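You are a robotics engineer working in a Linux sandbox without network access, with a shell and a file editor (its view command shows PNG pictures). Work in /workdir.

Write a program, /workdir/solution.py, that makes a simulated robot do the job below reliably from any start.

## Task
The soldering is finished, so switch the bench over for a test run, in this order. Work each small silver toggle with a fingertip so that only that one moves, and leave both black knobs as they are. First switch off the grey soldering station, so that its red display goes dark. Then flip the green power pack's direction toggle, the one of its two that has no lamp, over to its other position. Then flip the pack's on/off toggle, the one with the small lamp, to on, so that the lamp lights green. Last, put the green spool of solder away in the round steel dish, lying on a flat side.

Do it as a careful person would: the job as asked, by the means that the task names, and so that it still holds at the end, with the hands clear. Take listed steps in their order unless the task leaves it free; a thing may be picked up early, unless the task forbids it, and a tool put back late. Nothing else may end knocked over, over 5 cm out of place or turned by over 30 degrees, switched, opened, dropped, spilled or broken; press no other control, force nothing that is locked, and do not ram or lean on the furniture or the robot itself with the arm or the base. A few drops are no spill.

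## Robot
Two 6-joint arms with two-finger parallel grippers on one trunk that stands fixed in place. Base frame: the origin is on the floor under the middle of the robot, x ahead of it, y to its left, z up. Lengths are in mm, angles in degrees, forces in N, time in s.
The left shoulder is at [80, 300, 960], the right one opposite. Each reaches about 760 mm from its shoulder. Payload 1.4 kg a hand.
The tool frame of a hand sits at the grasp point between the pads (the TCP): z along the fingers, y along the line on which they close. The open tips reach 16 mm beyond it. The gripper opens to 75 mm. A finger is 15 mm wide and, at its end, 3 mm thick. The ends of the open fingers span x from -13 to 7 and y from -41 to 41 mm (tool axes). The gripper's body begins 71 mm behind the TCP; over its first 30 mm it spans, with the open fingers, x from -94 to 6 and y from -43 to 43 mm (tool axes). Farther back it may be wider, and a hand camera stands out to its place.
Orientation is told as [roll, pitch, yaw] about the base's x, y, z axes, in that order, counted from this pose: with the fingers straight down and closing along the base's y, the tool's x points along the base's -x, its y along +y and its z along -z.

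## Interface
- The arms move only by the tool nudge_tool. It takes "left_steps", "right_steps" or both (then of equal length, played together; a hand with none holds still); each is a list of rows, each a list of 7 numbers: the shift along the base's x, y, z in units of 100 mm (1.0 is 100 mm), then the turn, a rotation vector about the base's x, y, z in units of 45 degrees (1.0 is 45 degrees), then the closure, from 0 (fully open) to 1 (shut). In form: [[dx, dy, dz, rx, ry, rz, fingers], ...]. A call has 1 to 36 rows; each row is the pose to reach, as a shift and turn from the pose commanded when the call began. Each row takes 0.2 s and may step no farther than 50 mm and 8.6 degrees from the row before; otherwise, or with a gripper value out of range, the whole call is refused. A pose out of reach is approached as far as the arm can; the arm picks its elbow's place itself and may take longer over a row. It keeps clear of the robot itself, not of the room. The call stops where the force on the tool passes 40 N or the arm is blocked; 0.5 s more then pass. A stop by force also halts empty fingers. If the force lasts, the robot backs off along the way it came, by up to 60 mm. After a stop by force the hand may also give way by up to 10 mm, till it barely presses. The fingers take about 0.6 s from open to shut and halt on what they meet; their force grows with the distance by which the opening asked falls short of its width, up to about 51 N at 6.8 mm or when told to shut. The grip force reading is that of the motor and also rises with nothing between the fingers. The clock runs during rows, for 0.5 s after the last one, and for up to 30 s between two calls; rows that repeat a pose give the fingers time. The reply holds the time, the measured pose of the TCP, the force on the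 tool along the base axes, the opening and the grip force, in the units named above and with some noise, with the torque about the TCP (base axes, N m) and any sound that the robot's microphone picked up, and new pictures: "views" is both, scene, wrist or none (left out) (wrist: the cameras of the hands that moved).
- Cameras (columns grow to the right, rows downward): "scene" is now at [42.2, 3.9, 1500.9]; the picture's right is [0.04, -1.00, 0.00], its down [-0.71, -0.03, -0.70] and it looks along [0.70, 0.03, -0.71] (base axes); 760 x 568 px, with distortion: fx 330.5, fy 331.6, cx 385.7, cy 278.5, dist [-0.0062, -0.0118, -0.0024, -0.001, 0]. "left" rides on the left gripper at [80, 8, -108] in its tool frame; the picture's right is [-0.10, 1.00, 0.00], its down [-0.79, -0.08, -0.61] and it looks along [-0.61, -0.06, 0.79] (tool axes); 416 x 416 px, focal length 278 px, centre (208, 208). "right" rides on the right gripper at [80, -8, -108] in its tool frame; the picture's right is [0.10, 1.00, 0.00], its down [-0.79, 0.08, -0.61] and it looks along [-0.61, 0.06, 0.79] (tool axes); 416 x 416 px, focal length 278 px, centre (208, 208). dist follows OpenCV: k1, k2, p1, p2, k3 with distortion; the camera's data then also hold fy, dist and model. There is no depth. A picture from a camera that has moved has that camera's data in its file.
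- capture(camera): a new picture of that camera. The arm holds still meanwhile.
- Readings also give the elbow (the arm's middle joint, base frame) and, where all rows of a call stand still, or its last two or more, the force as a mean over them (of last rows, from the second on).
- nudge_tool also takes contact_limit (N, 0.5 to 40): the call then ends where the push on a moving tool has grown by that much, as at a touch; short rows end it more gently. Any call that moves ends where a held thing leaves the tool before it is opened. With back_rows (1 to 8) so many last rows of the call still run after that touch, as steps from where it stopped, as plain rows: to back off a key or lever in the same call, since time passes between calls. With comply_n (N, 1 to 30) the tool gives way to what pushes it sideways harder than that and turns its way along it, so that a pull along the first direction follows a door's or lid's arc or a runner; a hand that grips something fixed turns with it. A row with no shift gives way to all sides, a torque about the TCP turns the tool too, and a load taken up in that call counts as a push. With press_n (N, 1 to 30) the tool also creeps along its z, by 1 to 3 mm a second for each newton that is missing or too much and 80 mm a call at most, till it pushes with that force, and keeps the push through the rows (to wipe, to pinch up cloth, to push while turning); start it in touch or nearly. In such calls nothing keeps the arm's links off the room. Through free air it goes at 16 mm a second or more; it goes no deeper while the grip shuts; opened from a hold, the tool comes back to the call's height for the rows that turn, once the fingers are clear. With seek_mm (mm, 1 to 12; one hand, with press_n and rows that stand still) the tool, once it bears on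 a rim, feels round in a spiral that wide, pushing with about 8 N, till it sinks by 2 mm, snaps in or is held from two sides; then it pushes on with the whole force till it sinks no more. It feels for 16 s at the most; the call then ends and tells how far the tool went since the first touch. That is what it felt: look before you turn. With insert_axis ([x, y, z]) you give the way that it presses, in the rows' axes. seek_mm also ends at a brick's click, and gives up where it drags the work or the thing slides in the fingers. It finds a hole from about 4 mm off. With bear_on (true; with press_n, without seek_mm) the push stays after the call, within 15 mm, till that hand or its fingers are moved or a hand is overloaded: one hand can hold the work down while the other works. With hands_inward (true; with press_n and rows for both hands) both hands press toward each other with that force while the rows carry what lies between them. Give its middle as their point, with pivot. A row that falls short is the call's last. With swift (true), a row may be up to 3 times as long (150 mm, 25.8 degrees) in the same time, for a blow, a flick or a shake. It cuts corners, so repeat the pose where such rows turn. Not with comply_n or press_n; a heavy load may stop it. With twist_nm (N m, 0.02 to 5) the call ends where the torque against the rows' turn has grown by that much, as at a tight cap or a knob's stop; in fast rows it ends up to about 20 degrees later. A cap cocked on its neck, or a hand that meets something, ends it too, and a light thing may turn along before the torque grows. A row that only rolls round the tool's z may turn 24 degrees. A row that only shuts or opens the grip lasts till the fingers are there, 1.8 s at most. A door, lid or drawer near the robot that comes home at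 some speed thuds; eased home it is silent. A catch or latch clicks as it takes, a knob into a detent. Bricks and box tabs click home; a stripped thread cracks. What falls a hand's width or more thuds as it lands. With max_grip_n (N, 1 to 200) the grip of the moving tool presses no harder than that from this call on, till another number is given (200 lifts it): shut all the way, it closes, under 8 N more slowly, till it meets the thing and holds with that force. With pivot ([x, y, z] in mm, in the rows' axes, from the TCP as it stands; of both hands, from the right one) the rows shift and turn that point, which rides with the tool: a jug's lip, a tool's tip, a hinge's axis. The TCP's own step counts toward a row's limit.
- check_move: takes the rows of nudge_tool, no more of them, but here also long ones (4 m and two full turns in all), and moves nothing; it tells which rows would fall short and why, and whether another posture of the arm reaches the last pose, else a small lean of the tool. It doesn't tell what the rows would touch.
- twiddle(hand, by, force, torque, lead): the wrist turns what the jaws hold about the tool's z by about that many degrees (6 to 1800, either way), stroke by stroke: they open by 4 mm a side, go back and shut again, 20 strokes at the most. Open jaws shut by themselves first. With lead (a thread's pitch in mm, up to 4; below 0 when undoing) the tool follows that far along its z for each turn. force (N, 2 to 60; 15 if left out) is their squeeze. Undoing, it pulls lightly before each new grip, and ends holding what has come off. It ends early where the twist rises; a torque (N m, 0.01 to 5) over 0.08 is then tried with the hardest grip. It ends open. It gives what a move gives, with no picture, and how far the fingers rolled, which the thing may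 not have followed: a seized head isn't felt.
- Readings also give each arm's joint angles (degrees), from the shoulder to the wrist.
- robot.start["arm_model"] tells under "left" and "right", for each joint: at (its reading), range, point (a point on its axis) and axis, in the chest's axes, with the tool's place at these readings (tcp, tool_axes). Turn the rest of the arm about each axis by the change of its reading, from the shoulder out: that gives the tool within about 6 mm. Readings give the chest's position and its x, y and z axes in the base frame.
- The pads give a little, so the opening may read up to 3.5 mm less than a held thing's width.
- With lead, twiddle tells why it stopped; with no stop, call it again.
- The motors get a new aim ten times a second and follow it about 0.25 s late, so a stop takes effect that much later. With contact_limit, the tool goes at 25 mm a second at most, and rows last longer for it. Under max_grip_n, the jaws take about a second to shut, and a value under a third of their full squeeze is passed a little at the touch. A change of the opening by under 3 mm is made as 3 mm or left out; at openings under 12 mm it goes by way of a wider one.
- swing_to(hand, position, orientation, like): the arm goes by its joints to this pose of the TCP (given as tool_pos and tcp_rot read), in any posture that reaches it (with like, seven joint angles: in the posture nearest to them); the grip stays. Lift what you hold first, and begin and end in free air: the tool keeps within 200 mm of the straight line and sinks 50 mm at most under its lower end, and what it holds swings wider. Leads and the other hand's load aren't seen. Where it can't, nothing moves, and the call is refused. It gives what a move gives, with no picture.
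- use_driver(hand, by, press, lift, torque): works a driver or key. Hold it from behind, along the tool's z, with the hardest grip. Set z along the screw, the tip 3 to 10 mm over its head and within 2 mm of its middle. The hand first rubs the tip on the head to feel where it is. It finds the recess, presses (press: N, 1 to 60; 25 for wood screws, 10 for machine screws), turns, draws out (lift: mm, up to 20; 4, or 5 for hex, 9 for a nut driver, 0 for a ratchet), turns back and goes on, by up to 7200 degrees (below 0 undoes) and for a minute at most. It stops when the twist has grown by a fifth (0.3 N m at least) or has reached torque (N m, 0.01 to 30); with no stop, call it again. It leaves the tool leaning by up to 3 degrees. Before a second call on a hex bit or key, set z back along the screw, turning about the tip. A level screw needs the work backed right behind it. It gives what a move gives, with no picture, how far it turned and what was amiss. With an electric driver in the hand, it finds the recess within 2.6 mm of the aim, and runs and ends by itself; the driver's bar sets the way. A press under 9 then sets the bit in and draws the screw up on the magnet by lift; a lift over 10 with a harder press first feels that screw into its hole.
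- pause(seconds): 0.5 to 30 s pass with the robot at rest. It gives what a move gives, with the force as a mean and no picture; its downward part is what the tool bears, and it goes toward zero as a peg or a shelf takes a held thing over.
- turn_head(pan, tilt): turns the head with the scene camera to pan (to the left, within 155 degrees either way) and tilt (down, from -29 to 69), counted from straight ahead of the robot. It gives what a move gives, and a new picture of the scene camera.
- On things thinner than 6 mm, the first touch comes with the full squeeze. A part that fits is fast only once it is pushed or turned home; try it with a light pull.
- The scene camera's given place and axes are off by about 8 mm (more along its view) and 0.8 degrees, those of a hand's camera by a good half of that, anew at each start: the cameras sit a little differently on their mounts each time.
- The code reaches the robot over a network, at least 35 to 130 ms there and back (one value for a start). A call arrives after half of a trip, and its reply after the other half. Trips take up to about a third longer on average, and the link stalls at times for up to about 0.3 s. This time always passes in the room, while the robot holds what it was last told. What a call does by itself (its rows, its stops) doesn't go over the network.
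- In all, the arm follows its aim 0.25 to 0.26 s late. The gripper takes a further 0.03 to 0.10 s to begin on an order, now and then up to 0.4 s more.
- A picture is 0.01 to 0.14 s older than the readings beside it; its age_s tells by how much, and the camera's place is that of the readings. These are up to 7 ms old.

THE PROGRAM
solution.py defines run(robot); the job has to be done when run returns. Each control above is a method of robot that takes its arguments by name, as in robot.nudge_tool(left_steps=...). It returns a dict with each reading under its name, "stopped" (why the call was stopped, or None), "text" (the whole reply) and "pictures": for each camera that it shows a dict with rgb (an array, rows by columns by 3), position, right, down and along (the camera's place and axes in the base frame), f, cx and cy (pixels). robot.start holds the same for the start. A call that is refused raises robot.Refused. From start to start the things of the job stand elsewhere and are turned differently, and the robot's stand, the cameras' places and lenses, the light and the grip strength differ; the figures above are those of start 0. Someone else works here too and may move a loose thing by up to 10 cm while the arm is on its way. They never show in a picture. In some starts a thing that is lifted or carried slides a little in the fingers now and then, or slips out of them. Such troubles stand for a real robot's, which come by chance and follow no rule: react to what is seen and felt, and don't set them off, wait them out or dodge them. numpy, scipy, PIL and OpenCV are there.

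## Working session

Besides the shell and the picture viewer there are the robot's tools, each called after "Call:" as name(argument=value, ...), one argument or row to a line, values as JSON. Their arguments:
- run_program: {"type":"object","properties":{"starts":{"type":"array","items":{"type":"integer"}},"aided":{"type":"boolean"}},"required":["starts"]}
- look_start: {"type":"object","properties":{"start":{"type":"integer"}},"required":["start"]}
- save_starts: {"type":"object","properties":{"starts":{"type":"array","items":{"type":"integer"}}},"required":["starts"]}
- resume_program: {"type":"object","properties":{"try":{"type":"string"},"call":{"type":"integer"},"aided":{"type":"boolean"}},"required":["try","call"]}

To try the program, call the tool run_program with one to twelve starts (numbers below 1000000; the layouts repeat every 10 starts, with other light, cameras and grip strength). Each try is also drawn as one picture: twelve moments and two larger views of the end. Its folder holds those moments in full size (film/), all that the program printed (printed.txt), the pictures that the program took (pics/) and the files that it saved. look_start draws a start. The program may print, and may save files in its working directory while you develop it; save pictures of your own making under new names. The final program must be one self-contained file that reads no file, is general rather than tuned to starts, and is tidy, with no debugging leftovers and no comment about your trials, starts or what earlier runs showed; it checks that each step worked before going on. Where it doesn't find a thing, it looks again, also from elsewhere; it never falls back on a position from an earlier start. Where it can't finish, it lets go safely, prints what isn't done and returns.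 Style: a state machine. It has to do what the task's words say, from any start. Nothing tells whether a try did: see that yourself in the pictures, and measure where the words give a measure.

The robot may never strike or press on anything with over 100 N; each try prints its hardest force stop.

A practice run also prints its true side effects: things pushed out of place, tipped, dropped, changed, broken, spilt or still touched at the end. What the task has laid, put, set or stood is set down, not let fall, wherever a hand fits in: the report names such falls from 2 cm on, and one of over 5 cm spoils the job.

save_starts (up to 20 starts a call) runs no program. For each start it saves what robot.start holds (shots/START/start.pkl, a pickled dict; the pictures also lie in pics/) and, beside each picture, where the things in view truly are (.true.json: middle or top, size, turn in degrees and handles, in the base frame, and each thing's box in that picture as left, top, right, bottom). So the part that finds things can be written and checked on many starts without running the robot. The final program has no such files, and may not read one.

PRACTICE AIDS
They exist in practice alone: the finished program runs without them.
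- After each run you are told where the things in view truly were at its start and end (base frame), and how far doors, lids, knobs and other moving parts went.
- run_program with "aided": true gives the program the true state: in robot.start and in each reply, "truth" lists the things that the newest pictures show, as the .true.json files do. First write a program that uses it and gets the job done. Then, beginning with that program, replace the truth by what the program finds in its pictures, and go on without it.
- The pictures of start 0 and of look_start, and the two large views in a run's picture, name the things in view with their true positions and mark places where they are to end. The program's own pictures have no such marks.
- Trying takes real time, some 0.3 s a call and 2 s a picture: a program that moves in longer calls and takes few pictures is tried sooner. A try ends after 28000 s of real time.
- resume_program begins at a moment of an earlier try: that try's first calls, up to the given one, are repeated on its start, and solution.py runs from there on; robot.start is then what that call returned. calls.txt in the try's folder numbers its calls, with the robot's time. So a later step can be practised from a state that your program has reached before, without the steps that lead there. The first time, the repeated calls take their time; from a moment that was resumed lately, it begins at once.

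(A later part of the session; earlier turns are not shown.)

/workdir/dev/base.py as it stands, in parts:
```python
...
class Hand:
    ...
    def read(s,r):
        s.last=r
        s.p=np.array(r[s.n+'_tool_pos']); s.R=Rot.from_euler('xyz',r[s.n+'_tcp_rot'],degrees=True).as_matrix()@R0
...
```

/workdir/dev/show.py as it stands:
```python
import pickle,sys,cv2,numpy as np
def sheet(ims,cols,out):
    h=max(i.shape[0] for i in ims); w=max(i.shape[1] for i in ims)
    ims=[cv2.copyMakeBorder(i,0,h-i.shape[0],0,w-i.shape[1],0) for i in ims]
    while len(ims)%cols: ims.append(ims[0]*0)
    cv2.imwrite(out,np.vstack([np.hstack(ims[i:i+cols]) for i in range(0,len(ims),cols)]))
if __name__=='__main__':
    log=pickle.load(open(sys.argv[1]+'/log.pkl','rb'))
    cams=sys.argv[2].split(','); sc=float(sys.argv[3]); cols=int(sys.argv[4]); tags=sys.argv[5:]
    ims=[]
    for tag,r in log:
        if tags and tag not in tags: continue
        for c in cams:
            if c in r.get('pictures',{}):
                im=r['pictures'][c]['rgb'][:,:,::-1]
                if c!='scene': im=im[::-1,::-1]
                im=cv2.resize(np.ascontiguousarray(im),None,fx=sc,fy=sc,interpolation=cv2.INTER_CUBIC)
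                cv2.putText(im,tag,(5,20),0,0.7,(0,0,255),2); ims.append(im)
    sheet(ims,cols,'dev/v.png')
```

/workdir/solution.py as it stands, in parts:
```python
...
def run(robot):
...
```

View /workdir/dev/v.png

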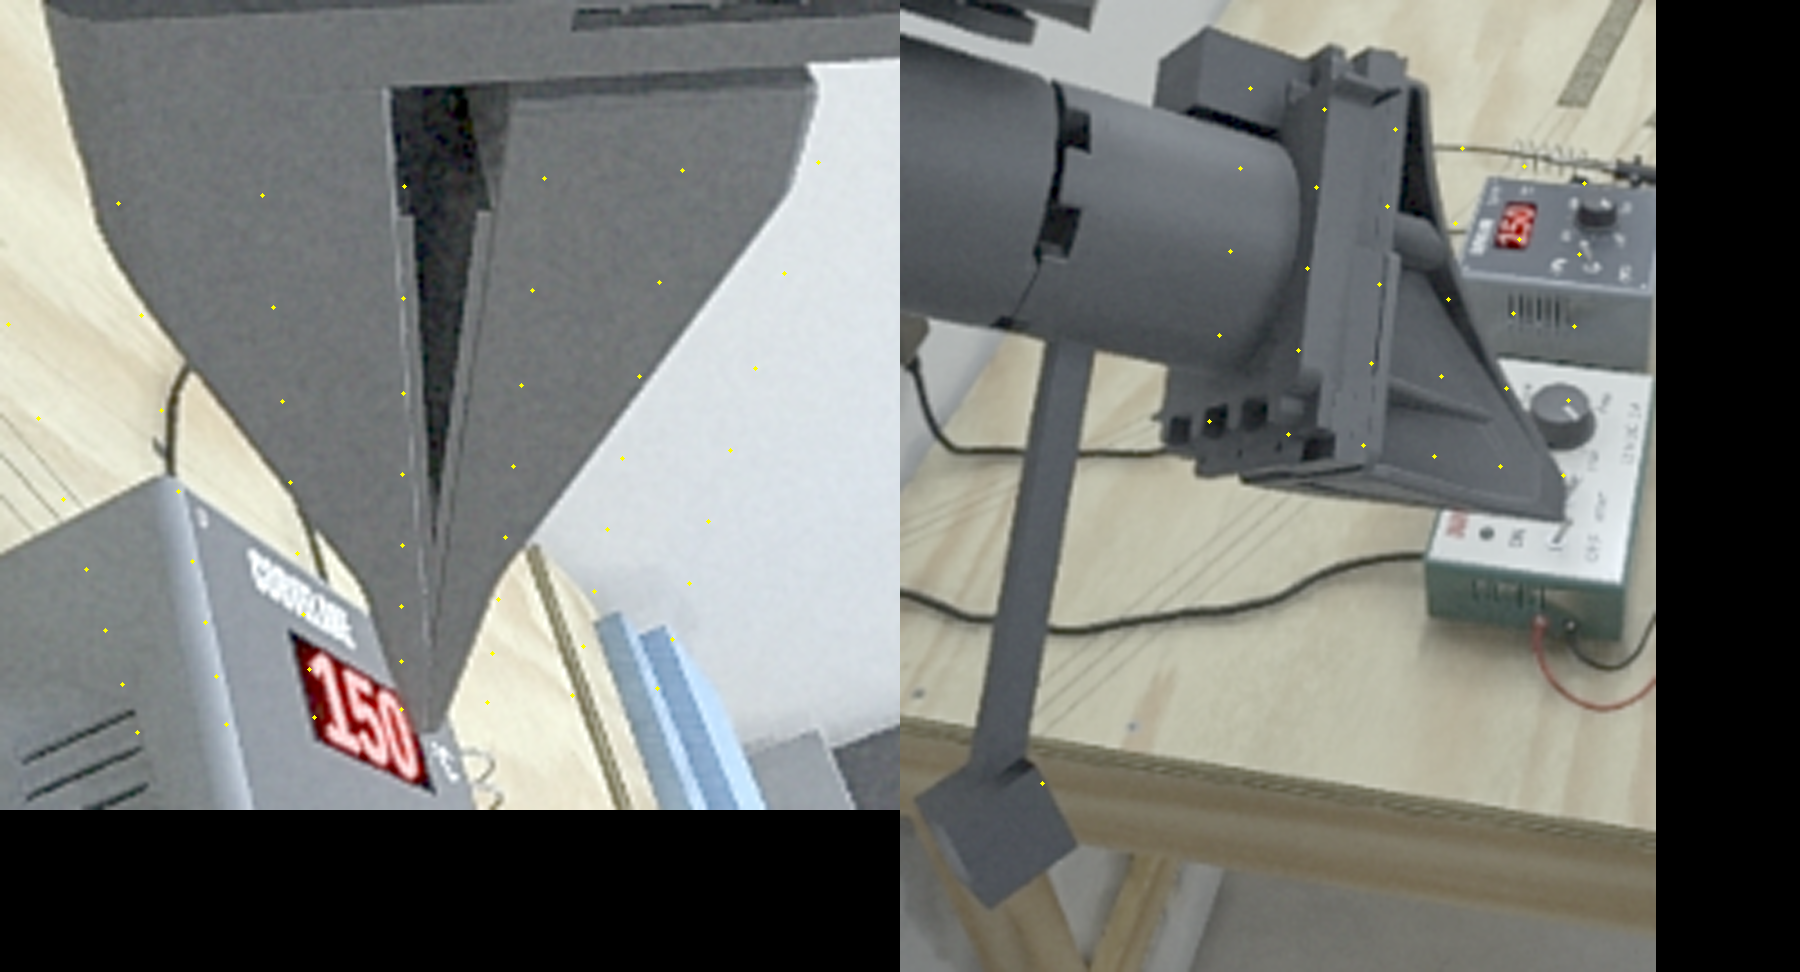

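```bash
cd /workdir; mkdir -p src; cat > src/a_head.py <<'EOF'
"""Switch a model railway bench over from soldering to a test run.

Lengths are in mm and angles in degrees. A panel's frame has its origin in the
middle of its top plate, x along its lettering, y toward ON and z up.
"""
from dataclasses import dataclass
from itertools import product

import cv2
import numpy as np
from scipy.optimize import least_squares
from scipy.spatial.transform import Rotation

UP = np.array([0.0, 0.0, 1.0])


class Trouble(Exception):
    """A step could not be done; the text says why."""


# ---------------------------------------------------------------- geometry

def turn(vector):
    return Rotation.from_rotvec(vector, degrees=True).as_matrix()


def turn_between(start, end):
    return Rotation.from_matrix(end @ start.T).as_rotvec(degrees=True)


def ring(radius, z=0.0, count=36):
    a = np.linspace(0, 2 * np.pi, count, endpoint=False)
    return np.column_stack([radius * np.cos(a), radius * np.sin(a), np.full(count, z)])


@dataclass
class Pose:
    """A frame: its origin and its axes (as columns)."""
    p: np.ndarray
    R: np.ndarray

    def out(self, points):
        return np.asarray(points, float) @ self.R.T + self.p

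    def into(self, points):
        return (np.asarray(points, float) - self.p) @ self.R

    def __matmul__(self, inner):
        return Pose(self.out(inner.p), self.R @ inner.R)

    def inverse(self):
        return Pose(-self.p @ self.R, self.R.T)

    def shifted(self, by):
        return Pose(self.p + by, self.R)

    @property
    def yaw(self):
        return np.degrees(np.arctan2(self.R[1, 0], self.R[0, 0]))


def level(position, yaw=0.0):
    return Pose(np.array(position, float), turn(UP * yaw))


class View:
    """A picture with its camera. `hidden` marks the pixels that the hand covers."""

    def __init__(self, picture, pose=None, hidden=None):
        self.rgb = np.asarray(picture["rgb"], np.float32)
        axes = np.column_stack([picture[k] for k in ("right", "down", "along")])
        self.pose = pose or Pose(np.array(picture["position"], float), axes)
        self.focal = np.array([picture["f"], picture.get("fy", picture["f"])])
        self.centre = np.array([picture["cx"], picture["cy"]]) - 0.5
        self.dist = np.array(picture.get("dist", np.zeros(5)), float)
        self.hidden = np.zeros(self.rgb.shape[:2], bool) if hidden is None else hidden

    def pixels(self, points):
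        q = self.pose.into(points)
        x, y = np.moveaxis(q[..., :2] / np.maximum(q[..., 2:], 1.0), -1, 0)
        k1, k2, p1, p2, k3 = self.dist
        r = np.minimum(x * x + y * y, 3.0)
        gain = 1 + r * (k1 + r * (k2 + r * k3))
        return np.stack([x * gain + 2 * p1 * x * y + p2 * (r + 2 * x * x),
                         y * gain + 2 * p2 * x * y + p1 * (r + 2 * y * y)], -1) * self.focal + self.centre

    def on_level(self, pixels, z):
        """Where the rays through these pixels meet the level plane at height z."""
        flat = (np.reshape(pixels, (-1, 1, 2)) - self.centre) / self.focal
        flat = cv2.undistortPoints(flat, np.eye(3), self.dist)[:, 0]
        rays = np.column_stack([flat, np.ones(len(flat))]) @ self.pose.R.T
        return self.pose.p + rays * ((z - self.pose.p[2]) / np.minimum(rays[:, 2:], -1e-3))

    def sample(self, image, points):
        """The values of an image at these points, and which of the points are in sight."""
        uv = self.pixels(points).astype(np.float32)
        grid = uv if uv.ndim == 3 else uv[None]
        values = cv2.remap(image, grid, None, cv2.INTER_LINEAR, borderMode=cv2.BORDER_REPLICATE)
        seen = cv2.remap(np.uint8(~self.hidden), grid, None, cv2.INTER_NEAREST) > 0
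        return (values, seen) if uv.ndim == 3 else (values[0], seen[0])


def blur(image, sigma):
    return cv2.GaussianBlur(image, (0, 0), sigma)


def fill_hull(image, pixels, value):
    hull = cv2.convexHull(np.int32(np.clip(pixels, -4000, 4000) * 16))
    cv2.fillConvexPoly(image, hull, value, shift=4)

EOF
cat > src/b_panel.py <<'EOF'

# ---------------------------------------------------------------- the two control panels

LEVER_LENGTH, LEVER_RADIUS, LEVER_LEAN, LEVER_PIVOT = 19.5, 2.7, 20.0, 2.0
RIM = 4.0                       # the case shows this wide round the plate
DRAWING_SCALE = 4               # pixels per mm


@dataclass
class Panel:
    """What a control box looks like. Marks are (x, y, width, height) on its plate."""
    name: str
    size: tuple                 # length, width and height of the case
    colours: dict
    labels: dict
    brand: tuple
    toggles: dict
    knob: tuple                 # x, y, radius, height
    lamp: tuple = None
    display: tuple = None

    def __post_init__(self):
        self.half = np.array(self.size[:2]) / 2
        self.screws = [(*((self.half - 2 * RIM) * s), 3.2, 3.2) for s in product((-1, 1), repeat=2)]
        self.drawing = self.draw()
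        self.marks = [*self.labels.values(), self.brand, self.lamp or self.display,
                      *[(x, y, 8, 8) for x, y, _, _ in self.screws]]

    def draw(self):
        """The top of the box, seen from above, with y growing downward."""
        canvas = np.empty((*(2 * self.half[::-1] * DRAWING_SCALE).astype(int), 3), np.float32)
        canvas[:] = self.colours["case"]

        def paint(mark, colour, shape=np.ones((2, 2))):
            size = np.int32(np.round(np.array(mark[2:]) * DRAWING_SCALE))
            x, y = np.int32(np.round((mark[:2] + self.half) * DRAWING_SCALE - size / 2))
            cover = cv2.resize(np.float32(shape[::-1]), size, interpolation=cv2.INTER_AREA)
            area = canvas[y:y + size[1], x:x + size[0]]
            area += cover[..., None] * (self.colours[colour] - area)

        disc = cv2.circle(np.zeros((201, 201)), (100, 100), 100, 1, -1)
        paint((0, 0, *(2 * self.half - 2 * RIM)), "plate")
        for text, mark in self.labels.items():
            paint(mark, "ink", lettering(text))
        paint(self.brand, "brand")
        for mark in self.screws:
            paint(mark, "metal", disc)
        for x, y in self.toggles.values():
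            paint((x, y, 10, 10), "metal", disc)
        x, y, radius, _ = self.knob
        paint((x, y, 2 * radius, 2 * radius), "knob", disc)
        if self.lamp:
            paint(self.lamp, "lamp", disc)
        if self.display:
            paint(self.display, "display")
        return canvas

    def lever(self, toggle, side, along):
        """Points on the axis of a lever that leans toward +y (side 1) or -y (side -1)."""
        lean = np.radians(LEVER_LEAN * side)
        return (*self.toggles[toggle], LEVER_PIVOT) + np.outer(along, (0, np.sin(lean), np.cos(lean)))


def lettering(text):
    sheet = np.zeros((120, 80 * len(text)), np.uint8)
    cv2.putText(sheet, text, (10, 95), cv2.FONT_HERSHEY_SIMPLEX, 3, 1, 11)
    x, y, w, h = cv2.boundingRect(sheet)
    return sheet[y:y + h, x:x + w]


PACK = Panel(
    "power pack", (170, 110, 52),
    colours=dict(case=(45, 75, 68), plate=(205, 205, 200), ink=(60, 60, 60), brand=(150, 90, 85),
                 metal=(140, 140, 145), knob=(40, 40, 42), lamp=(35, 55, 40)),
    labels={"ON": (-60, 7, 14, 6.8), "OFF": (-60, -35, 19, 6.8), "LEFT": (-29, 7, 21.5, 6.2),
            "RIGHT": (-29, -35, 21.5, 5), "SLOW": (4.8, 21.7, 17.5, 4.2), "HALF": (54.2, 21.7, 17, 4.2),
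            "STOP": (5.4, -26, 17.2, 4.4), "FULL": (55, -26, 17, 4.4), "12 V DC 1 A": (31, -45, 53, 6.5)},
    brand=(-44.5, 40.7, 40, 10), lamp=(-60, 24, 9, 9),
    toggles={"power": (-60, -14), "direction": (-29, -14)}, knob=(30, -2, 21, 20))

STATION = Panel(
    "soldering station", (115, 130, 70),
    colours=dict(case=(115, 120, 130), plate=(72, 75, 84), ink=(215, 215, 215), brand=(175, 175, 180),
                 metal=(150, 150, 155), knob=(30, 30, 32), display=(110, 25, 25)),
    labels={"ON": (-39, -1, 14.5, 7), "OFF": (-38, -45, 18, 7), "C": (39.5, 32, 6.5, 7.5),
            "50 W": (29, 53, 20, 6), "250": (-5.3, -1.3, 11, 4.4), "150": (-3.8, -37.3, 11, 4.4),
            "450": (34, -37.3, 11.5, 4.4)},
    brand=(-17, 53.5, 38.5, 8.5), display=(-0.5, 33.3, 54, 21.5),
    toggles={"power": (-38, -23)}, knob=(14, -20, 16, 20))


def paleness(rgb):
    """Brightness, with strong colours counted as dark: lit or not, lamp and display look alike."""
    chroma = rgb.max(-1) - rgb.min(-1)
    return np.maximum(rgb.mean(-1) - 1.5 * np.maximum(chroma - 30, 0), 15).astype(np.float32)


def search_panel(view, panel, centre, reach, yaws, heights, cell):
    """The level pose at which the panel's drawing fits the picture best, and the score of the fit."""
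    def channels(rgb):
        return np.dstack([np.log(rgb.mean(-1) + 25), 1.5 * np.log((rgb[..., 0] + 40) / (rgb[..., 1] + 40))])

    def detail(image, seen):
        seen = np.float32(seen)[..., None].repeat(2, -1)
        fine, broad = (blur(image * seen, s / cell) / (blur(seen, s / cell) + 1e-4) for s in (1.8, 12))
        return (fine - broad) * seen

    small = cv2.resize(panel.drawing, np.int32(2 * panel.half / cell), interpolation=cv2.INTER_AREA)
    model = detail(channels(small), np.ones(small.shape[:2]))
    model /= np.linalg.norm(model)
    span = [np.arange(n + 2 * int(reach / cell), dtype=float) for n in model.shape[1::-1]]
    x, y = np.meshgrid(*[(s - s.mean()) * cell for s in span])
    grid, image = np.dstack([x, y, 0 * x]), channels(view.rgb)
    best = (-1.0, None)
    for z, yaw in product(heights, yaws):
        frame = level(view.on_level(view.pixels(centre), z)[0], yaw)
        found = detail(*view.sample(image, frame.out(grid)))
        energy = cv2.matchTemplate(found ** 2, np.ones_like(model), cv2.TM_CCORR)
        scores = cv2.matchTemplate(found, model, cv2.TM_CCORR) / np.sqrt(energy + 0.005 * model.size)
        _, score, _, at = cv2.minMaxLoc(scores)
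        if score > best[0]:
            best = (score, level(frame.out((*((np.array(at) - int(reach / cell)) * cell), 0)), yaw))
    return best


def render_panel(view, panel, pose):
    """How the flat of the panel should look in this view, and where nothing stands before it."""
    height, width = panel.drawing.shape[:2]
    corners = np.array(list(product((-1, 1), repeat=2)))
    source = (corners + 1) / 2 * (width, height) - 0.5
    target = view.pixels(pose.out(np.column_stack([corners * panel.half, np.zeros(4)])))
    warp = cv2.getPerspectiveTransform(np.float32(source), np.float32(target * 3 + 1))
    size = np.array(view.rgb.shape[1::-1])
    layers = np.dstack([paleness(panel.drawing), np.ones((height, width), np.float32)])
    image, inside = cv2.split(cv2.resize(cv2.warpPerspective(layers, warp, size * 3), size,
                                         interpolation=cv2.INTER_AREA))
    free = np.uint8((inside > 0.99) & ~view.hidden)
    x, y, radius, top = panel.knob
    fill_hull(free, view.pixels(pose.out(np.vstack([ring(radius + 1), ring(radius, top + 1)]) + (x, y, 0))), 0)
    return blur(image, 0.6) / (blur(inside, 0.6) + 1e-4), free


def match_marks(view, panel, pose, slack):
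    """Look for each mark within `slack` pixels of its expected place: (number, pixel, score)."""
    image = np.pad(blur(paleness(view.rgb), 0.5), slack, mode="edge")
    model, free = render_panel(view, panel, pose)
    matches = []
    for number, (x, y, w, h) in enumerate(panel.marks):
        box = [(x + sx * (w / 2 + 2.5), y + sy * (h / 2 + 2.5), 0) for sx, sy in product((-1, 1), repeat=2)]
        outline = view.pixels(pose.out(box))
        mask = np.zeros_like(free)
        fill_hull(mask, outline, 1)
        mask &= free
        if mask.sum() < max(40, 0.7 * cv2.contourArea(cv2.convexHull(np.float32(outline)))):
            continue
        left, top, width, height = cv2.boundingRect(mask)
        patch = np.s_[top:top + height, left:left + width]
        window = image[top:top + height + 2 * slack, left:left + width + 2 * slack]
        scores = cv2.matchTemplate(window, model[patch], cv2.TM_CCOEFF_NORMED, mask=mask[patch])
        scores = np.nan_to_num(scores, nan=0, posinf=0, neginf=0)
        _, score, _, (i, j) = cv2.minMaxLoc(scores)
        if score > 0.5 and 0 < min(i, j) and max(i, j) < 2 * slack:
            shift = np.array([i + peak(scores[j, i - 1:i + 2]), j + peak(scores[j - 1:j + 2, i])]) - slack
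            matches.append((number, view.pixels(pose.out((x, y, 0))) + shift, score))
    return matches


def peak(three):
    a, b, c = three
    return 0.5 * (a - c) / min(a - 2 * b + c, -1e-6)


def track_panel(view, panel, guess):
    """The panel's exact pose in a close view, from its marks; None where they do not agree."""
    def moved(x):
        return Pose(guess.p + x[:3], turn(x[3:]) @ guess.R)

    x = np.zeros(6)
    for slack in (12, 6, 3):
        matches = match_marks(view, panel, moved(x), slack)
        if len(matches) < 5:
            return None
        points = np.array([(*panel.marks[m[0]][:2], 0) for m in matches])
        pixels = np.array([m[1] for m in matches])

        def misses(x):
            return view.pixels(moved(x).out(points)) - pixels

        for scale in (slack / 3, 0.6):
            x = least_squares(lambda x: np.r_[misses(x).ravel(), x[:3] / 60, x[3:] / 12], x,
                              loss="cauchy", f_scale=scale).x
    good = points[np.linalg.norm(misses(x), axis=1) < 1.5]
    if len(good) < max(5, 0.6 * len(points)) or np.ptp(good[:, :2], axis=0).min() < 25:
        return None
    return moved(x)

EOF
cat > dev/t_scene.py <<'EOF'
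import pickle,json,sys,time,glob
exec(open('src/a_head.py').read()+open('src/b_panel.py').read())
np.set_printoptions(precision=1,suppress=True,linewidth=200)
for s in range(20):
    d=pickle.load(open(f'shots/{s}/start.pkl','rb'))
    T={t['name']:t for t in json.load(open(f'shots/{s}/pics/000_scene.true.json'))['things']}
    v=View(d['pictures']['scene']); t0=time.time()
    sc,p=search_panel(v,PACK,np.array([650,0,900.]),420,np.arange(-180,180,10),[850,900,950],4)
    sc2,p2=search_panel(v,PACK,p.p,20,p.yaw+np.arange(-8,9,2),p.p[2]+np.arange(-48,49,8),2)
    z=p2.p[2]+18
    sc3,p3=search_panel(v,STATION,np.array([650,0,z]),420,np.arange(-180,180,10),[z],4)
    sc4,p4=search_panel(v,STATION,p3.p,20,p3.yaw+np.arange(-12,13,2),[z],2)
    y=T['power pack']['centre'][1]
    print(s,'%.2f %.2f'%(sc,sc2),p2.p-(640,y,902),round(p2.yaw),'| %.2f %.2f'%(sc3,sc4),p4.p-(835,y+20,920),round(p4.yaw),'%.1fs'%(time.time()-t0))
EOF
python3 dev/t_scene.py
```

```text
0 0.60 0.63 [-20.2   7.4  32. ] 2 | 0.70 0.70 [-26.9   7.9  32. ] 0 2.1s
1 0.63 0.66 [-25.7  -8.9   6. ] 0 | 0.67 0.66 [-35.   -7.9   6. ] 0 2.1s
2 0.56 0.64 [-20.5   4.9  24. ] 0 | 0.63 0.63 [-27.2   6.1  24. ] 0 2.0s
3 0.57 0.68 [-17.7  -4.   14. ] 0 | 0.57 0.58 [-25.  -6.  14.] 0 2.1s
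4 0.64 0.66 [-21.  -10.1  40. ] 0 | 0.69 0.72 [-27.  -12.1  40. ] 0 2.0s
5 0.60 0.67 [-17.8  -7.5   6. ] 0 | 0.65 0.65 [-27.  -8.   6.] 0 2.1s
6 0.53 0.64 [-18.7  -5.9  24. ] 0 | 0.69 0.70 [-23.2  -6.1  24. ] 0 2.0s
7 0.62 0.67 [-18.  -11.9  -2. ] 0 | 0.68 0.65 [-23.1 -13.9  -2. ] 0 2.0s
8 0.61 0.65 [-29.9 -12.1  32. ] 0 | 0.73 0.71 [-39. -16.  32.] -2 2.1s
9 0.58 0.68 [-24.8  -8.8  32. ] 0 | 0.70 0.68 [-31.   -9.9  32. ] 0 2.0s
10 0.51 0.67 [-2.5 -9.1  8. ] 0 | 0.73 0.70 [-9.1 -9.9  8. ] 0 2.1s
11 0.50 0.64 [-12.  -11.6  16. ] 0 | 0.61 0.62 [-19.2 -14.1  16. ] 0 2.2s
12 0.56 0.63 [-25.3   6.5  24. ] 0 | 0.69 0.67 [-31.    8.1  24. ] 2 2.2s
13 0.58 0.65 [-22.7 -10.9  40. ] 0 | 0.71 0.71 [-26.9 -12.   40. ] 0 2.1s
14 0.53 0.63 [-23.3  -1.4  24. ] 2 | 0.71 0.70 [-30.9   0.1  24. ] 2 2.2s
15 0.56 0.67 [-5.1 -3.6 24. ] 0 | 0.73 0.72 [-9.  -6.1 24. ] 0 2.2s
16 0.52 0.67 [-27.6   6.8   6. ] 0 | 0.70 0.69 [-32.9   5.9   6. ] 0 2.2s
17 0.51 0.65 [-19.2  -8.6  16. ] 0 | 0.64 0.64 [-27.   -9.9  16. ] 0 2.2s
18 0.52 0.68 [-20.4   2.6  16. ] 0 | 0.70 0.70 [-25.2   2.   16. ] 0 2.1s
19 0.56 0.67 [-17.7  -3.6   6. ] 0 | 0.64 0.65 [-21.  -4.   6.] 0 2.1s
```

```bash
cd /workdir; cat > dev/t_hand.py <<'EOF'
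import pickle,json,sys,time,glob
exec(open('src/a_head.py').read()+open('src/b_panel.py').read())
sys.path.insert(0,'dev')
from show import sheet
np.set_printoptions(precision=1,suppress=True,linewidth=200)
log=pickle.load(open('runs/003_start0/log.pkl','rb'))
pics=[r['pictures']['left']['rgb'] for t,r in log[4:] if 'left' in r['pictures']]
mx=np.max([p.mean(-1) for p in pics],0)
hid=cv2.dilate(np.uint8(mx<110),np.ones((5,5)))>0
ims=[]
for tag,r in log[5:16]:
    v=View(r['pictures']['left'],hidden=hid)
    im=cv2.resize(r['pictures']['left']['rgb'][:,:,::-1],None,fx=1.5,fy=1.5)
    for P,c in ((PACK,np.array([640,110,902.])),(STATION,np.array([835,130,920.]))):
        t0=time.time()
        sc,p=search_panel(v,P,c+(10,-12,10),45,np.arange(-12,13,4),c[2]+np.arange(-20,41,10),2)
        q=track_panel(v,P,p)
        if q is None: print(tag,P.name,'%.2f'%sc,p.p-c,None); continue
        m=match_marks(v,P,q,3)
        res=[np.linalg.norm(px-v.pixels(q.out((*P.marks[n][:2],0)))) for n,px,s in m]
        print(tag,P.name,'%.2f'%sc,p.p-c,round(p.yaw),'->',q.p-c,turn_between(np.eye(3),q.R),len(m),np.array(res),'%.1fs'%(time.time()-t0))
        for n,px,s in m: cv2.circle(im,np.int32((px+.5)*1.5),2,(0,255,0),-1)
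        for t in P.toggles:
            for side in (-1,1):
                a=v.pixels(q.out(P.lever(t,side,[0,LEVER_LENGTH])))
                cv2.line(im,*np.int32((a+.5)*1.5),(0,0,255),1)
    ims.append(im[::-1,::-1])
sheet([ims[i][150:] for i in (1,2,3,5,6,9)],3,'dev/v.png')
EOF
python3 dev/t_hand.py
```

```text
p0 power pack 0.55 [5.8 1.5 0. ] 4 -> [3.  2.2 2.4] [-1.9  0.7  3.4] 12 [0.2 1.  0.1 0.4 0.2 0.3 0.3 0.1 0.5 0.2 0.4 0.2] 0.6s
p0 soldering station 0.58 [ 23.1  19.8 -10. ] 4 -> [ 3.8 14.2 -1.9] [-1.7  0.6  3.3] 9 [0.1 0.1 0.1 0.1 0.6 0.2 0.2 0.6 0.5] 0.5s
p1 power pack 0.51 [-4.4 -7.  10. ] 4 -> [ 1.5 -2.8  3.4] [-2.9  0.9  2.8] 13 [0.3 0.5 0.2 0.2 0.1 0.3 0.1 0.3 0.1 0.5 1.6 0.2 1.1] 0.5s
p1 soldering station 0.60 [ 23.2  15.4 -10. ] 4 -> [ 4.   8.3 -1.4] [-2.   0.7  3. ] 9 [0.2 0.  0.2 0.1 0.3 0.2 0.2 0.4 0.3] 0.5s
p2 power pack 0.49 [-2.5 -4.9 10. ] 4 -> [ 1.4 -0.4  3. ] [-2.6  0.9  3.3] 11 [0.2 0.3 0.3 0.3 0.2 0.2 0.2 0.7 1.9 0.2 1. ] 0.5s
p2 soldering station 0.57 [-0.1 10.1  0. ] 8 -> [ 3.9 11.8 -1.3] [-1.8  0.6  3.2] 10 [0.2 0.1 0.2 0.2 0.2 0.2 0.2 0.4 0.4 0.1] 0.5s
s0 power pack 0.48 [-0.4 -6.7 10. ] 4 -> [ 3.2 -4.2  6.1] [-3.7 -0.1  1.9] 6 [0.1 0.2 0.2 0.6 0.4 0.1] 0.5s
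s0 soldering station 0.41 [10.6  5.8  0. ] 4 -> [4.3 4.7 2.5] [-3.   0.7  2.6] 9 [0.1 0.1 0.8 0.1 0.2 0.1 0.4 0.5 1.2] 0.5s
s1 power pack 0.31 [ 33.7  10.  -20. ] None
s1 soldering station 0.60 [15.1  5.5  0. ] 4 -> [4.2 1.8 5.3] [-3.   0.3  1.7] 12 [0.  0.1 0.6 0.2 0.1 0.2 0.1 0.3 0.3 1.1 0.8 1.4] 0.5s
s2 power pack 0.30 [ 34.2  12.5 -20. ] None
s2 soldering station 0.50 [19.7  5.5  0. ] 4 -> [4.4 1.8 6.9] [-3.2  0.4  1.5] 11 [0.1 0.1 0.8 0.1 0.3 0.1 0.1 0.4 0.9 0.4 1.3] 0.5s
s3 power pack 0.20 [ 20.2   5.4 -20. ] None
s3 soldering station 0.61 [16.6  4.8  0. ] 4 -> [4.3 0.2 8.3] [-2.6  0.5  1.6] 12 [0.3 0.2 1.  0.6 0.1 0.3 0.1 0.8 1.  1.3 1.4 0.6] 0.5s
b power pack 0.48 [-8.4 -7.3 10. ] 4 -> [-0.6 -8.2  3.9] [-2.5  0.5  2.6] 7 [0.2 0.1 0.2 0.4 0.4 0.1 0.2] 0.5s
b soldering station 0.59 [-0.3  0.7  0. ] 4 -> [-1.1  1.   0.1] [-2.1  0.6  2.6] 8 [0.  0.2 0.1 0.1 0.3 0.2 0.1 0.2] 0.5s
b2 power pack 0.56 [-5.8  0.3  0. ] 4 -> [-5.  -1.1 -0.9] [-2.5  0.9  2.7] 14 [0.4 0.4 0.1 0.1 0.1 0.3 0.6 0.2 0.3 0.9 0.4 0.1 0.1 0.2] 0.6s
b2 soldering station 0.53 [  3.8   6.1 -10. ] 8 -> [-7.6  9.  -4.3] [-1.5  0.9  3.3] 9 [0.2 0.1 0.3 0.1 0.  0.3 0.  0.2 2.1] 0.5s
p3 power pack 0.43 [-6.1  9.2  0. ] 4 -> [-4.6  7.4 -4.2] [-1.8  1.   3.1] 11 [0.6 0.4 0.4 0.1 0.1 0.4 0.3 0.7 0.7 0.4 0.2] 0.6s
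p3 soldering station 0.05 [-94.6   9.   40. ] None
s4 power pack 0.45 [-3.5  4.2  0. ] 4 -> [-2.2  3.5 -2.7] [-2.7  1.1  2.3] 10 [0.3 0.2 0.2 0.1 0.8 0.5 0.2 0.4 0.  0.1] 0.5s
s4 soldering station 0.15 [-55.1 -21.1  30. ] None
```

View /workdir/dev/v.png

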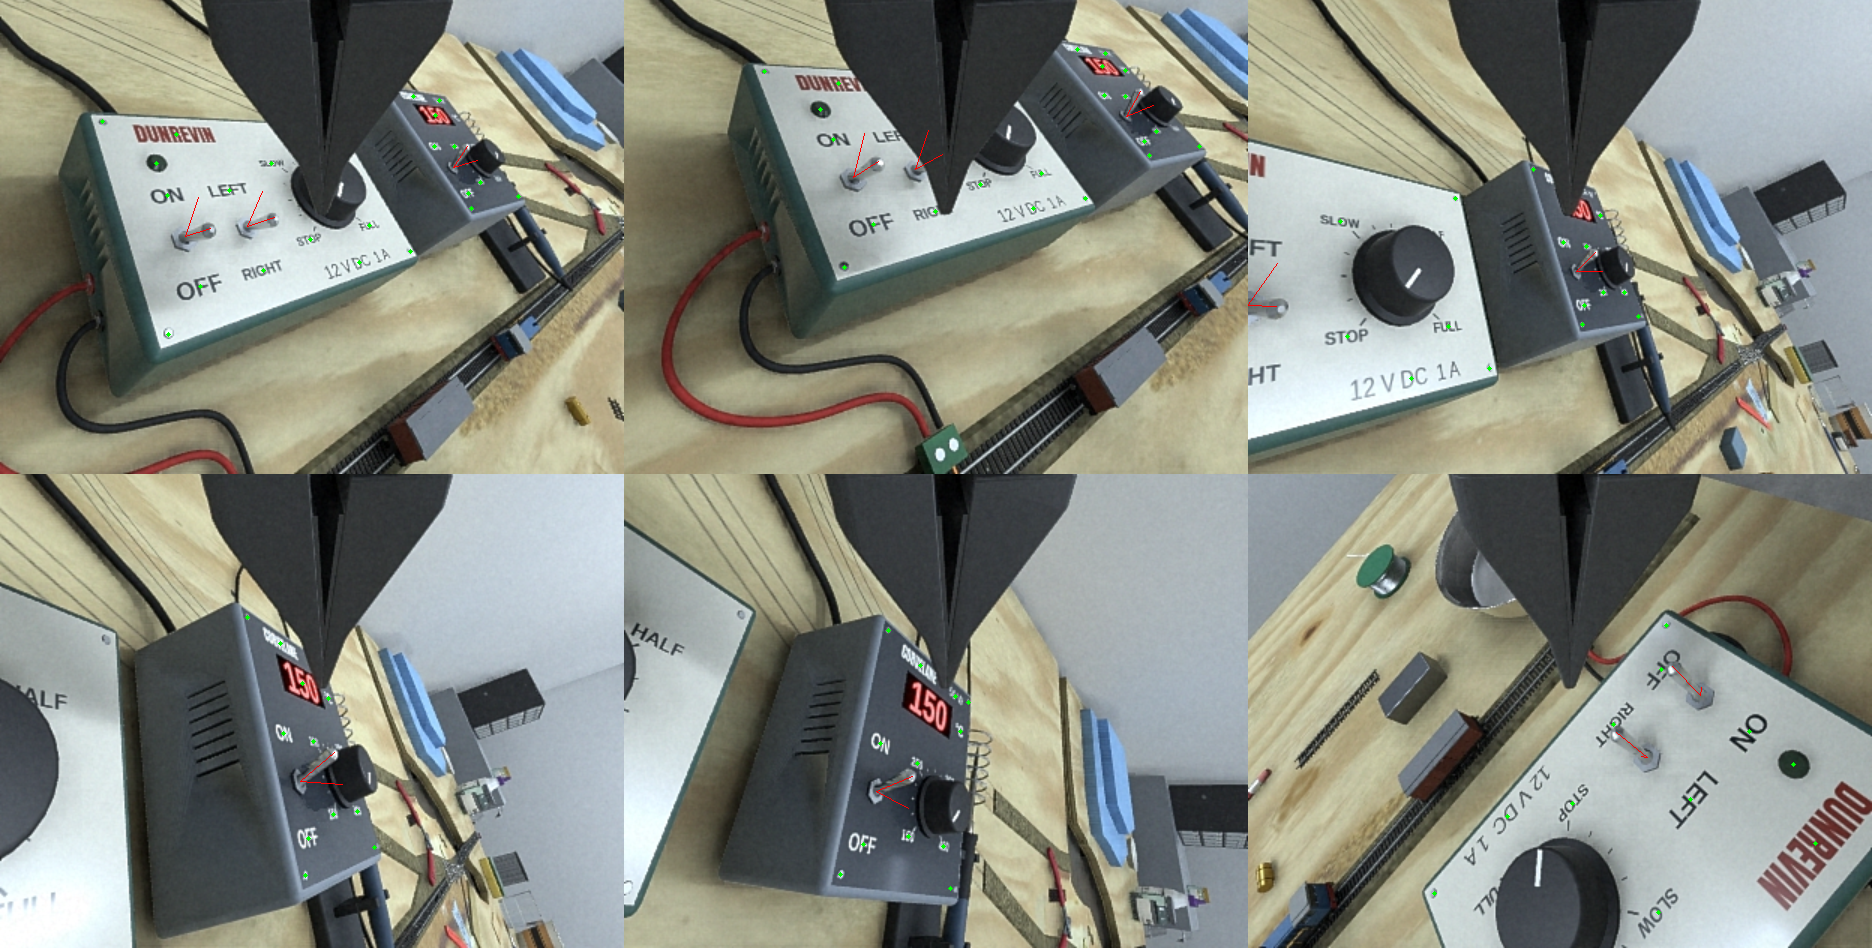

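```bash
cd /workdir; cat > src/c_arm.py <<'EOF'

# ---------------------------------------------------------------- the arms

FINGERS_DOWN = np.diag([-1.0, 1.0, -1.0])
TIP = np.array([6.0, 0.0, 16.0])        # the camera-side corner of the shut fingertips, tool frame
OPEN_WIDTH = 75.0
MOVING_JOINTS = [0, 1, 3, 4, 5, 6]


def hand_axes(heading, dip, roll):
    """Fingers toward `heading`, `dip` below the level, and rolled about their own length."""
    return turn(UP * heading) @ turn((0, dip - 90, 0)) @ FINGERS_DOWN @ turn(UP * roll)


def tool_at(position, axes, point=TIP):
    """The tool pose that puts a point of the hand at this position."""
    return Pose(np.asarray(position, float) - axes @ point, axes)


class Linkage:
    """Kinematics of one arm: a swivel, three pitch joints, a side bend and a roll."""

    def __init__(self, start, side):
        model = start["arm_model"][side]
        chest = Pose(np.array(start["chest position"]), np.array(start["chest axes"]).T)
        self.at, self.range, points, axes = (np.array(model[k])[MOVING_JOINTS]
                                             for k in ("at", "range", "point", "axis"))
        self.points = chest.out(points)
        self.axes = (axes / np.linalg.norm(axes, axis=1)[:, None]) @ chest.R.T
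        self.tool = chest @ Pose(np.array(model["tcp"]), np.array(model["tool_axes"]).T)
        swivel, shoulder, elbow, wrist, bend, roll = self.points
        cross = roll + self.axes[5] * ((bend - roll) @ self.axes[5])
        self.cross = self.tool.into(cross)
        self.offset = np.linalg.norm((shoulder - swivel)[:2])
        self.links = np.linalg.norm([elbow - shoulder, wrist - elbow, cross - wrist], axis=1)
        self.signs = np.sign([self.axes[0, 2], 1, 1, 1, -self.axes[4] @ self.tool.R[:, 0],
                              self.axes[5] @ self.tool.R[:, 2]])
        self.zero = self.at - self.signs * self.posture(self.tool)[0]

    def posture(self, pose):
        """The six angles that give this pose, and how much reach they leave to spare."""
        upper, fore, hand = self.links
        cross = pose.out(self.cross) - (*self.points[0, :2], self.points[1, 2])
        swivel = np.arctan2(cross[1], cross[0])
        c, s = np.cos(swivel), np.sin(swivel)
        x, y, z = (np.array([[c, s, 0], [-s, c, 0], [0, 0, 1]]) @ pose.R).T
        dip = np.arctan2(-z[2], z[0])
        out = np.hypot(*cross[:2]) - self.offset - hand * np.cos(dip)
        high = cross[2] + hand * np.sin(dip)
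        span = np.hypot(out, high)
        flex = np.arccos(np.clip((span ** 2 - upper ** 2 - fore ** 2) / (2 * upper * fore), -1, 1))
        lift = np.arctan2(high, out) + np.arctan2(fore * np.sin(flex), upper + fore * np.cos(flex))
        under = np.array([-np.sin(dip), 0, -np.cos(dip)])
        angles = [swivel, -lift, flex, dip + lift - flex, np.arcsin(z[1]), np.arctan2(-y @ under, x @ under)]
        return np.degrees(angles), upper + fore - span

    def joints(self, pose):
        return self.zero + self.signs * self.posture(pose)[0]

    def spare(self, pose):
        """Reach to spare (mm), and the room to the nearest joint stop (degrees)."""
        angles, reach = self.posture(pose)
        joints = self.zero + self.signs * angles
        return reach, min((joints - self.range[:, 0]).min(), (self.range[:, 1] - joints).min())

    def pose(self, joints):
        pose = self.tool
        for point, axis, change in reversed(list(zip(self.points, self.axes, joints - self.at))):
            R = turn(axis * change)
            pose = Pose(point - R @ point, R) @ pose
        return pose

    def bearing(self, position):
        x, y = (position - self.points[0])[:2]
        return np.degrees(np.arctan2(y, x))

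    def eased(self, pose):
        """This pose, or else the same fingertip position with the hand as much flatter as it takes."""
        across = turn(UP * self.bearing(pose.p))[:, 1]
        for flatter in np.arange(0, 45, 0.25):
            candidate = tool_at(pose.out(TIP), turn(-across * flatter) @ pose.R)
            reach, room = self.spare(candidate)
            if reach > 0.8 and room > 1.0:
                return candidate
        raise Trouble("it is out of the arm's reach")


class Arm:
    """One arm with its gripper and camera. `tool` is the pose read, `aim` the pose commanded."""

    def __init__(self, robot, side):
        self.robot, self.side = robot, side
        self.linkage = Linkage(robot.start, side)
        self.read(robot.start)
        self.aim = self.home = self.tool
        self.closure = 1 - self.width / OPEN_WIDTH
        self.mount = self.tool.inverse() @ View(robot.start["pictures"][side]).pose
        self.outline = {}

    def read(self, reply):
        axes = Rotation.from_euler("xyz", reply[f"{self.side}_tcp_rot"], degrees=True).as_matrix()
        self.tool = Pose(np.array(reply[f"{self.side}_tool_pos"], float), axes @ FINGERS_DOWN)
        self.width = reply[f"{self.side}_grip_width"]

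    @property
    def tip(self):
        return self.tool.out(TIP)

    @property
    def sag(self):
        return self.tip - self.aim.out(TIP)

    def send(self, poses, **options):
        sag = self.tool.p - self.aim.p
        rows = [[*(pose.p - self.aim.p) / 100, *turn_between(self.aim.R, pose.R) / 45, self.closure]
                for pose in poses]
        reply = self.robot.nudge_tool(**{f"{self.side}_steps": np.array(rows).tolist()}, **options)
        self.read(reply)
        cut_short = bool(reply["stopped"]) or "out of reach" in reply["text"]
        self.aim = self.tool.shifted(-sag) if cut_short else poses[-1]
        self.heard = reply["text"]
        return not cut_short

    def line(self, goal, step=12.0, **options):
        """Move the aim straight to a goal."""
        start, goal = self.aim, self.linkage.eased(goal)
        spin = turn_between(start.R, goal.R)
        count = int(min(max(np.linalg.norm(goal.p - start.p) / step, np.linalg.norm(spin) / 4), 34)) + 1
        poses = [Pose(start.p + k * (goal.p - start.p), turn(k * spin) @ start.R)
                 for k in np.linspace(0, 1, count + 1)[1:]]
        return self.send([self.linkage.eased(pose) for pose in poses] + [goal], **options)

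    def shift(self, by, step=12.0):
        return self.line(self.aim.shifted(by), step)

    def swing(self, goal):
        """Go to a pose in free air, joint by joint."""
        goal = self.linkage.eased(goal.shifted(-self.sag * (0, 0, 1)))
        start, end = self.linkage.joints(self.aim), self.linkage.joints(goal)
        for count in range(1, 100):
            poses = [self.linkage.pose(start + k * (end - start)) for k in np.linspace(0, 1, count + 1)]
            poses[0], poses[-1] = self.aim, goal
            if all(np.linalg.norm(a.p - b.p) < 35 and np.linalg.norm(turn_between(a.R, b.R)) < 8
                   for a, b in zip(poses, poses[1:])):
                break
        poses = poses[1:] + [goal]
        for first in range(0, len(poses), 36):
            if not self.send(poses[first:first + 36]):
                raise Trouble(f"the {self.side} arm was stopped on its way")

    def reach(self, goal, within=1.5, step=12.0, rounds=8):
        """Bring the fingertip, as it is read, to that of a nearby pose, against sag and friction."""
        target, before = goal.out(TIP), None
        for _ in range(rounds):
            miss = target - self.tip
            if before is not None and np.abs(miss).max() < within:
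                return True
            move = miss.copy()
            if before is not None:
                stuck = (np.abs(miss - before) < 0.3 * np.abs(before)) & (np.abs(miss) > within)
                move[stuck] += 2 * np.sign(miss[stuck])
            before = miss
            if not self.line(tool_at(self.aim.out(TIP) + move, goal.R), step):
                return False
        return np.abs(target - self.tip).max() < within

    def grip(self, width, **options):
        self.closure = 1 - width / OPEN_WIDTH
        self.send([self.aim] * 4, **options)

    def look(self):
        reply = self.robot.capture(camera=self.side)
        self.read(reply)
        picture = reply["pictures"][self.side]
        return View(picture, self.tool @ self.mount, self.outline.get(self.closure > 0.5))

EOF
cat > dev/t_kin.py <<'EOF'
import pickle,sys
exec(''.join(open('src/'+f).read() for f in ('a_head.py','c_arm.py')))
np.set_printoptions(precision=1,suppress=True,linewidth=200)
for run in ('003_start0','004_start5'):
    log=pickle.load(open(f'runs/{run}/log.pkl','rb')); st=log[0][1]
    for side in ('left','right'):
        L=Linkage(st,side); print(L.links,L.cross,L.signs,L.zero)
        for t,r in log[2::3]:
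            P=Pose(np.array(r[side+'_tool_pos']),Rotation.from_euler('xyz',r[side+'_tcp_rot'],degrees=True).as_matrix()@FINGERS_DOWN)
            q=np.array(r[side+'_joint angles'])[MOVING_JOINTS]
            Q=L.pose(L.joints(P))
            if abs(q[1]-26.8)>1: print(t,L.joints(P)-q,L.pose(q).p-P.p,Q.p-P.p,turn_between(Q.R,P.R))
EOF
python3 dev/t_kin.py
```

```text
[264.  252.2  74.1] [ -44.1   -0.  -166.2] [-1.  1.  1.  1.  1. -1.] [  0.   90.   13.8 -13.8  90.   -0. ]
up [ 0.  -0.   0.1 -0.1 -0.   0. ] [0.  0.1 0.2] [ 0.  0. -0.] [-0. -0. -0.]
s0 [-0.  -0.   0.1 -0.  -0.1 -0. ] [ 0.1 -0.4  0.3] [-0.  0.  0.] [-0.  0. -0.]
s3 [-0.1 -0.   0.1 -0.  -0.   0.1] [ 0.  -0.5  0. ] [-0.  0.  0.] [-0.  0. -0.]
p3 [ 0.  -0.2  0.2 -0.1 -0.   0. ] [ 0.3  0.5 -0.7] [0. 0. 0.] [-0.  0. -0.]
[263.9 252.2  74. ] [ -44.    -0.1 -166.3] [ 1.  1.  1.  1. -1.  1.] [  0.   90.   13.8 -13.8  90.    0. ]
r2 [ 0.  -0.1  0.1 -0.1  0.1 -0. ] [ 0.1 -0.  -0.7] [-0.  0.  0.] [-0. -0. -0.]
[264.  252.3  74. ] [ -44.1   -0.  -166.2] [-1.  1.  1.  1.  1. -1.] [ -0.   90.   13.8 -13.8  90.    0. ]
 [-0.  -0.   0.1 -0.   0.  -0. ] [ 0.2 -0.3 -0. ] [-0.  0. -0.] [ 0. -0.  0.]
 [-0.  -0.1  0.1 -0.   0.  -0. ] [ 0.2 -0.5 -0.3] [-0.  0. -0.] [-0. -0.  0.]
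b [ 0.  -0.1  0.1 -0.1  0.   0. ] [ 0.1 -0.1  0.2] [ 0. -0. -0.] [-0.  0.  0.]
c [ 0.1  0.   0.  -0.   0.1 -0. ] [0.1 0.4 0.4] [ 0. -0. -0.] [ 0. -0.  0.]
e [-0.  0.  0.  0. -0.  0.] [-0.1  0.1  0.3] [ 0. -0. -0.] [ 0. -0.  0.]
g2 [-0.1  0.  -0.1  0.   0.   0. ] [-0.4 -0.3 -0.2] [ 0. -0. -0.] [ 0. -0.  0.]
[264.  252.2  74.1] [ -44.    -0.  -166.3] [ 1.  1.  1.  1. -1.  1.] [  0.   90.   13.8 -13.8  90.    0. ]
 [ 0.1  0.  -0.   0.1 -0.  -0. ] [ 0.3 -0.3  0.1] [ 0. -0. -0.] [ 0. -0. -0.]
 [ 0.  -0.1  0.2 -0.2  0.   0. ] [0.1 0.1 0.2] [0. 0. 0.] [0. 0. 0.]
b [ 0.1 -0.1  0.1  0.  -0.   0. ] [ 0.6 -0.4  0. ] [0. 0. 0.] [ 0.  0. -0.]
c [-0.1  0.  -0.  -0.  -0.1 -0. ] [-0.1 -0.  -0.1] [ 0. -0. -0.] [ 0. -0.  0.]
e [ 0.   0.1 -0.1  0.1 -0.   0.1] [ 0.  -0.4  0.1] [ 0. -0. -0.] [ 0. -0.  0.]
g2 [ 0.   0.  -0.1  0.   0.   0. ] [-0.  -0.2 -0.3] [ 0. -0. -0.] [ 0. -0.  0.]
```

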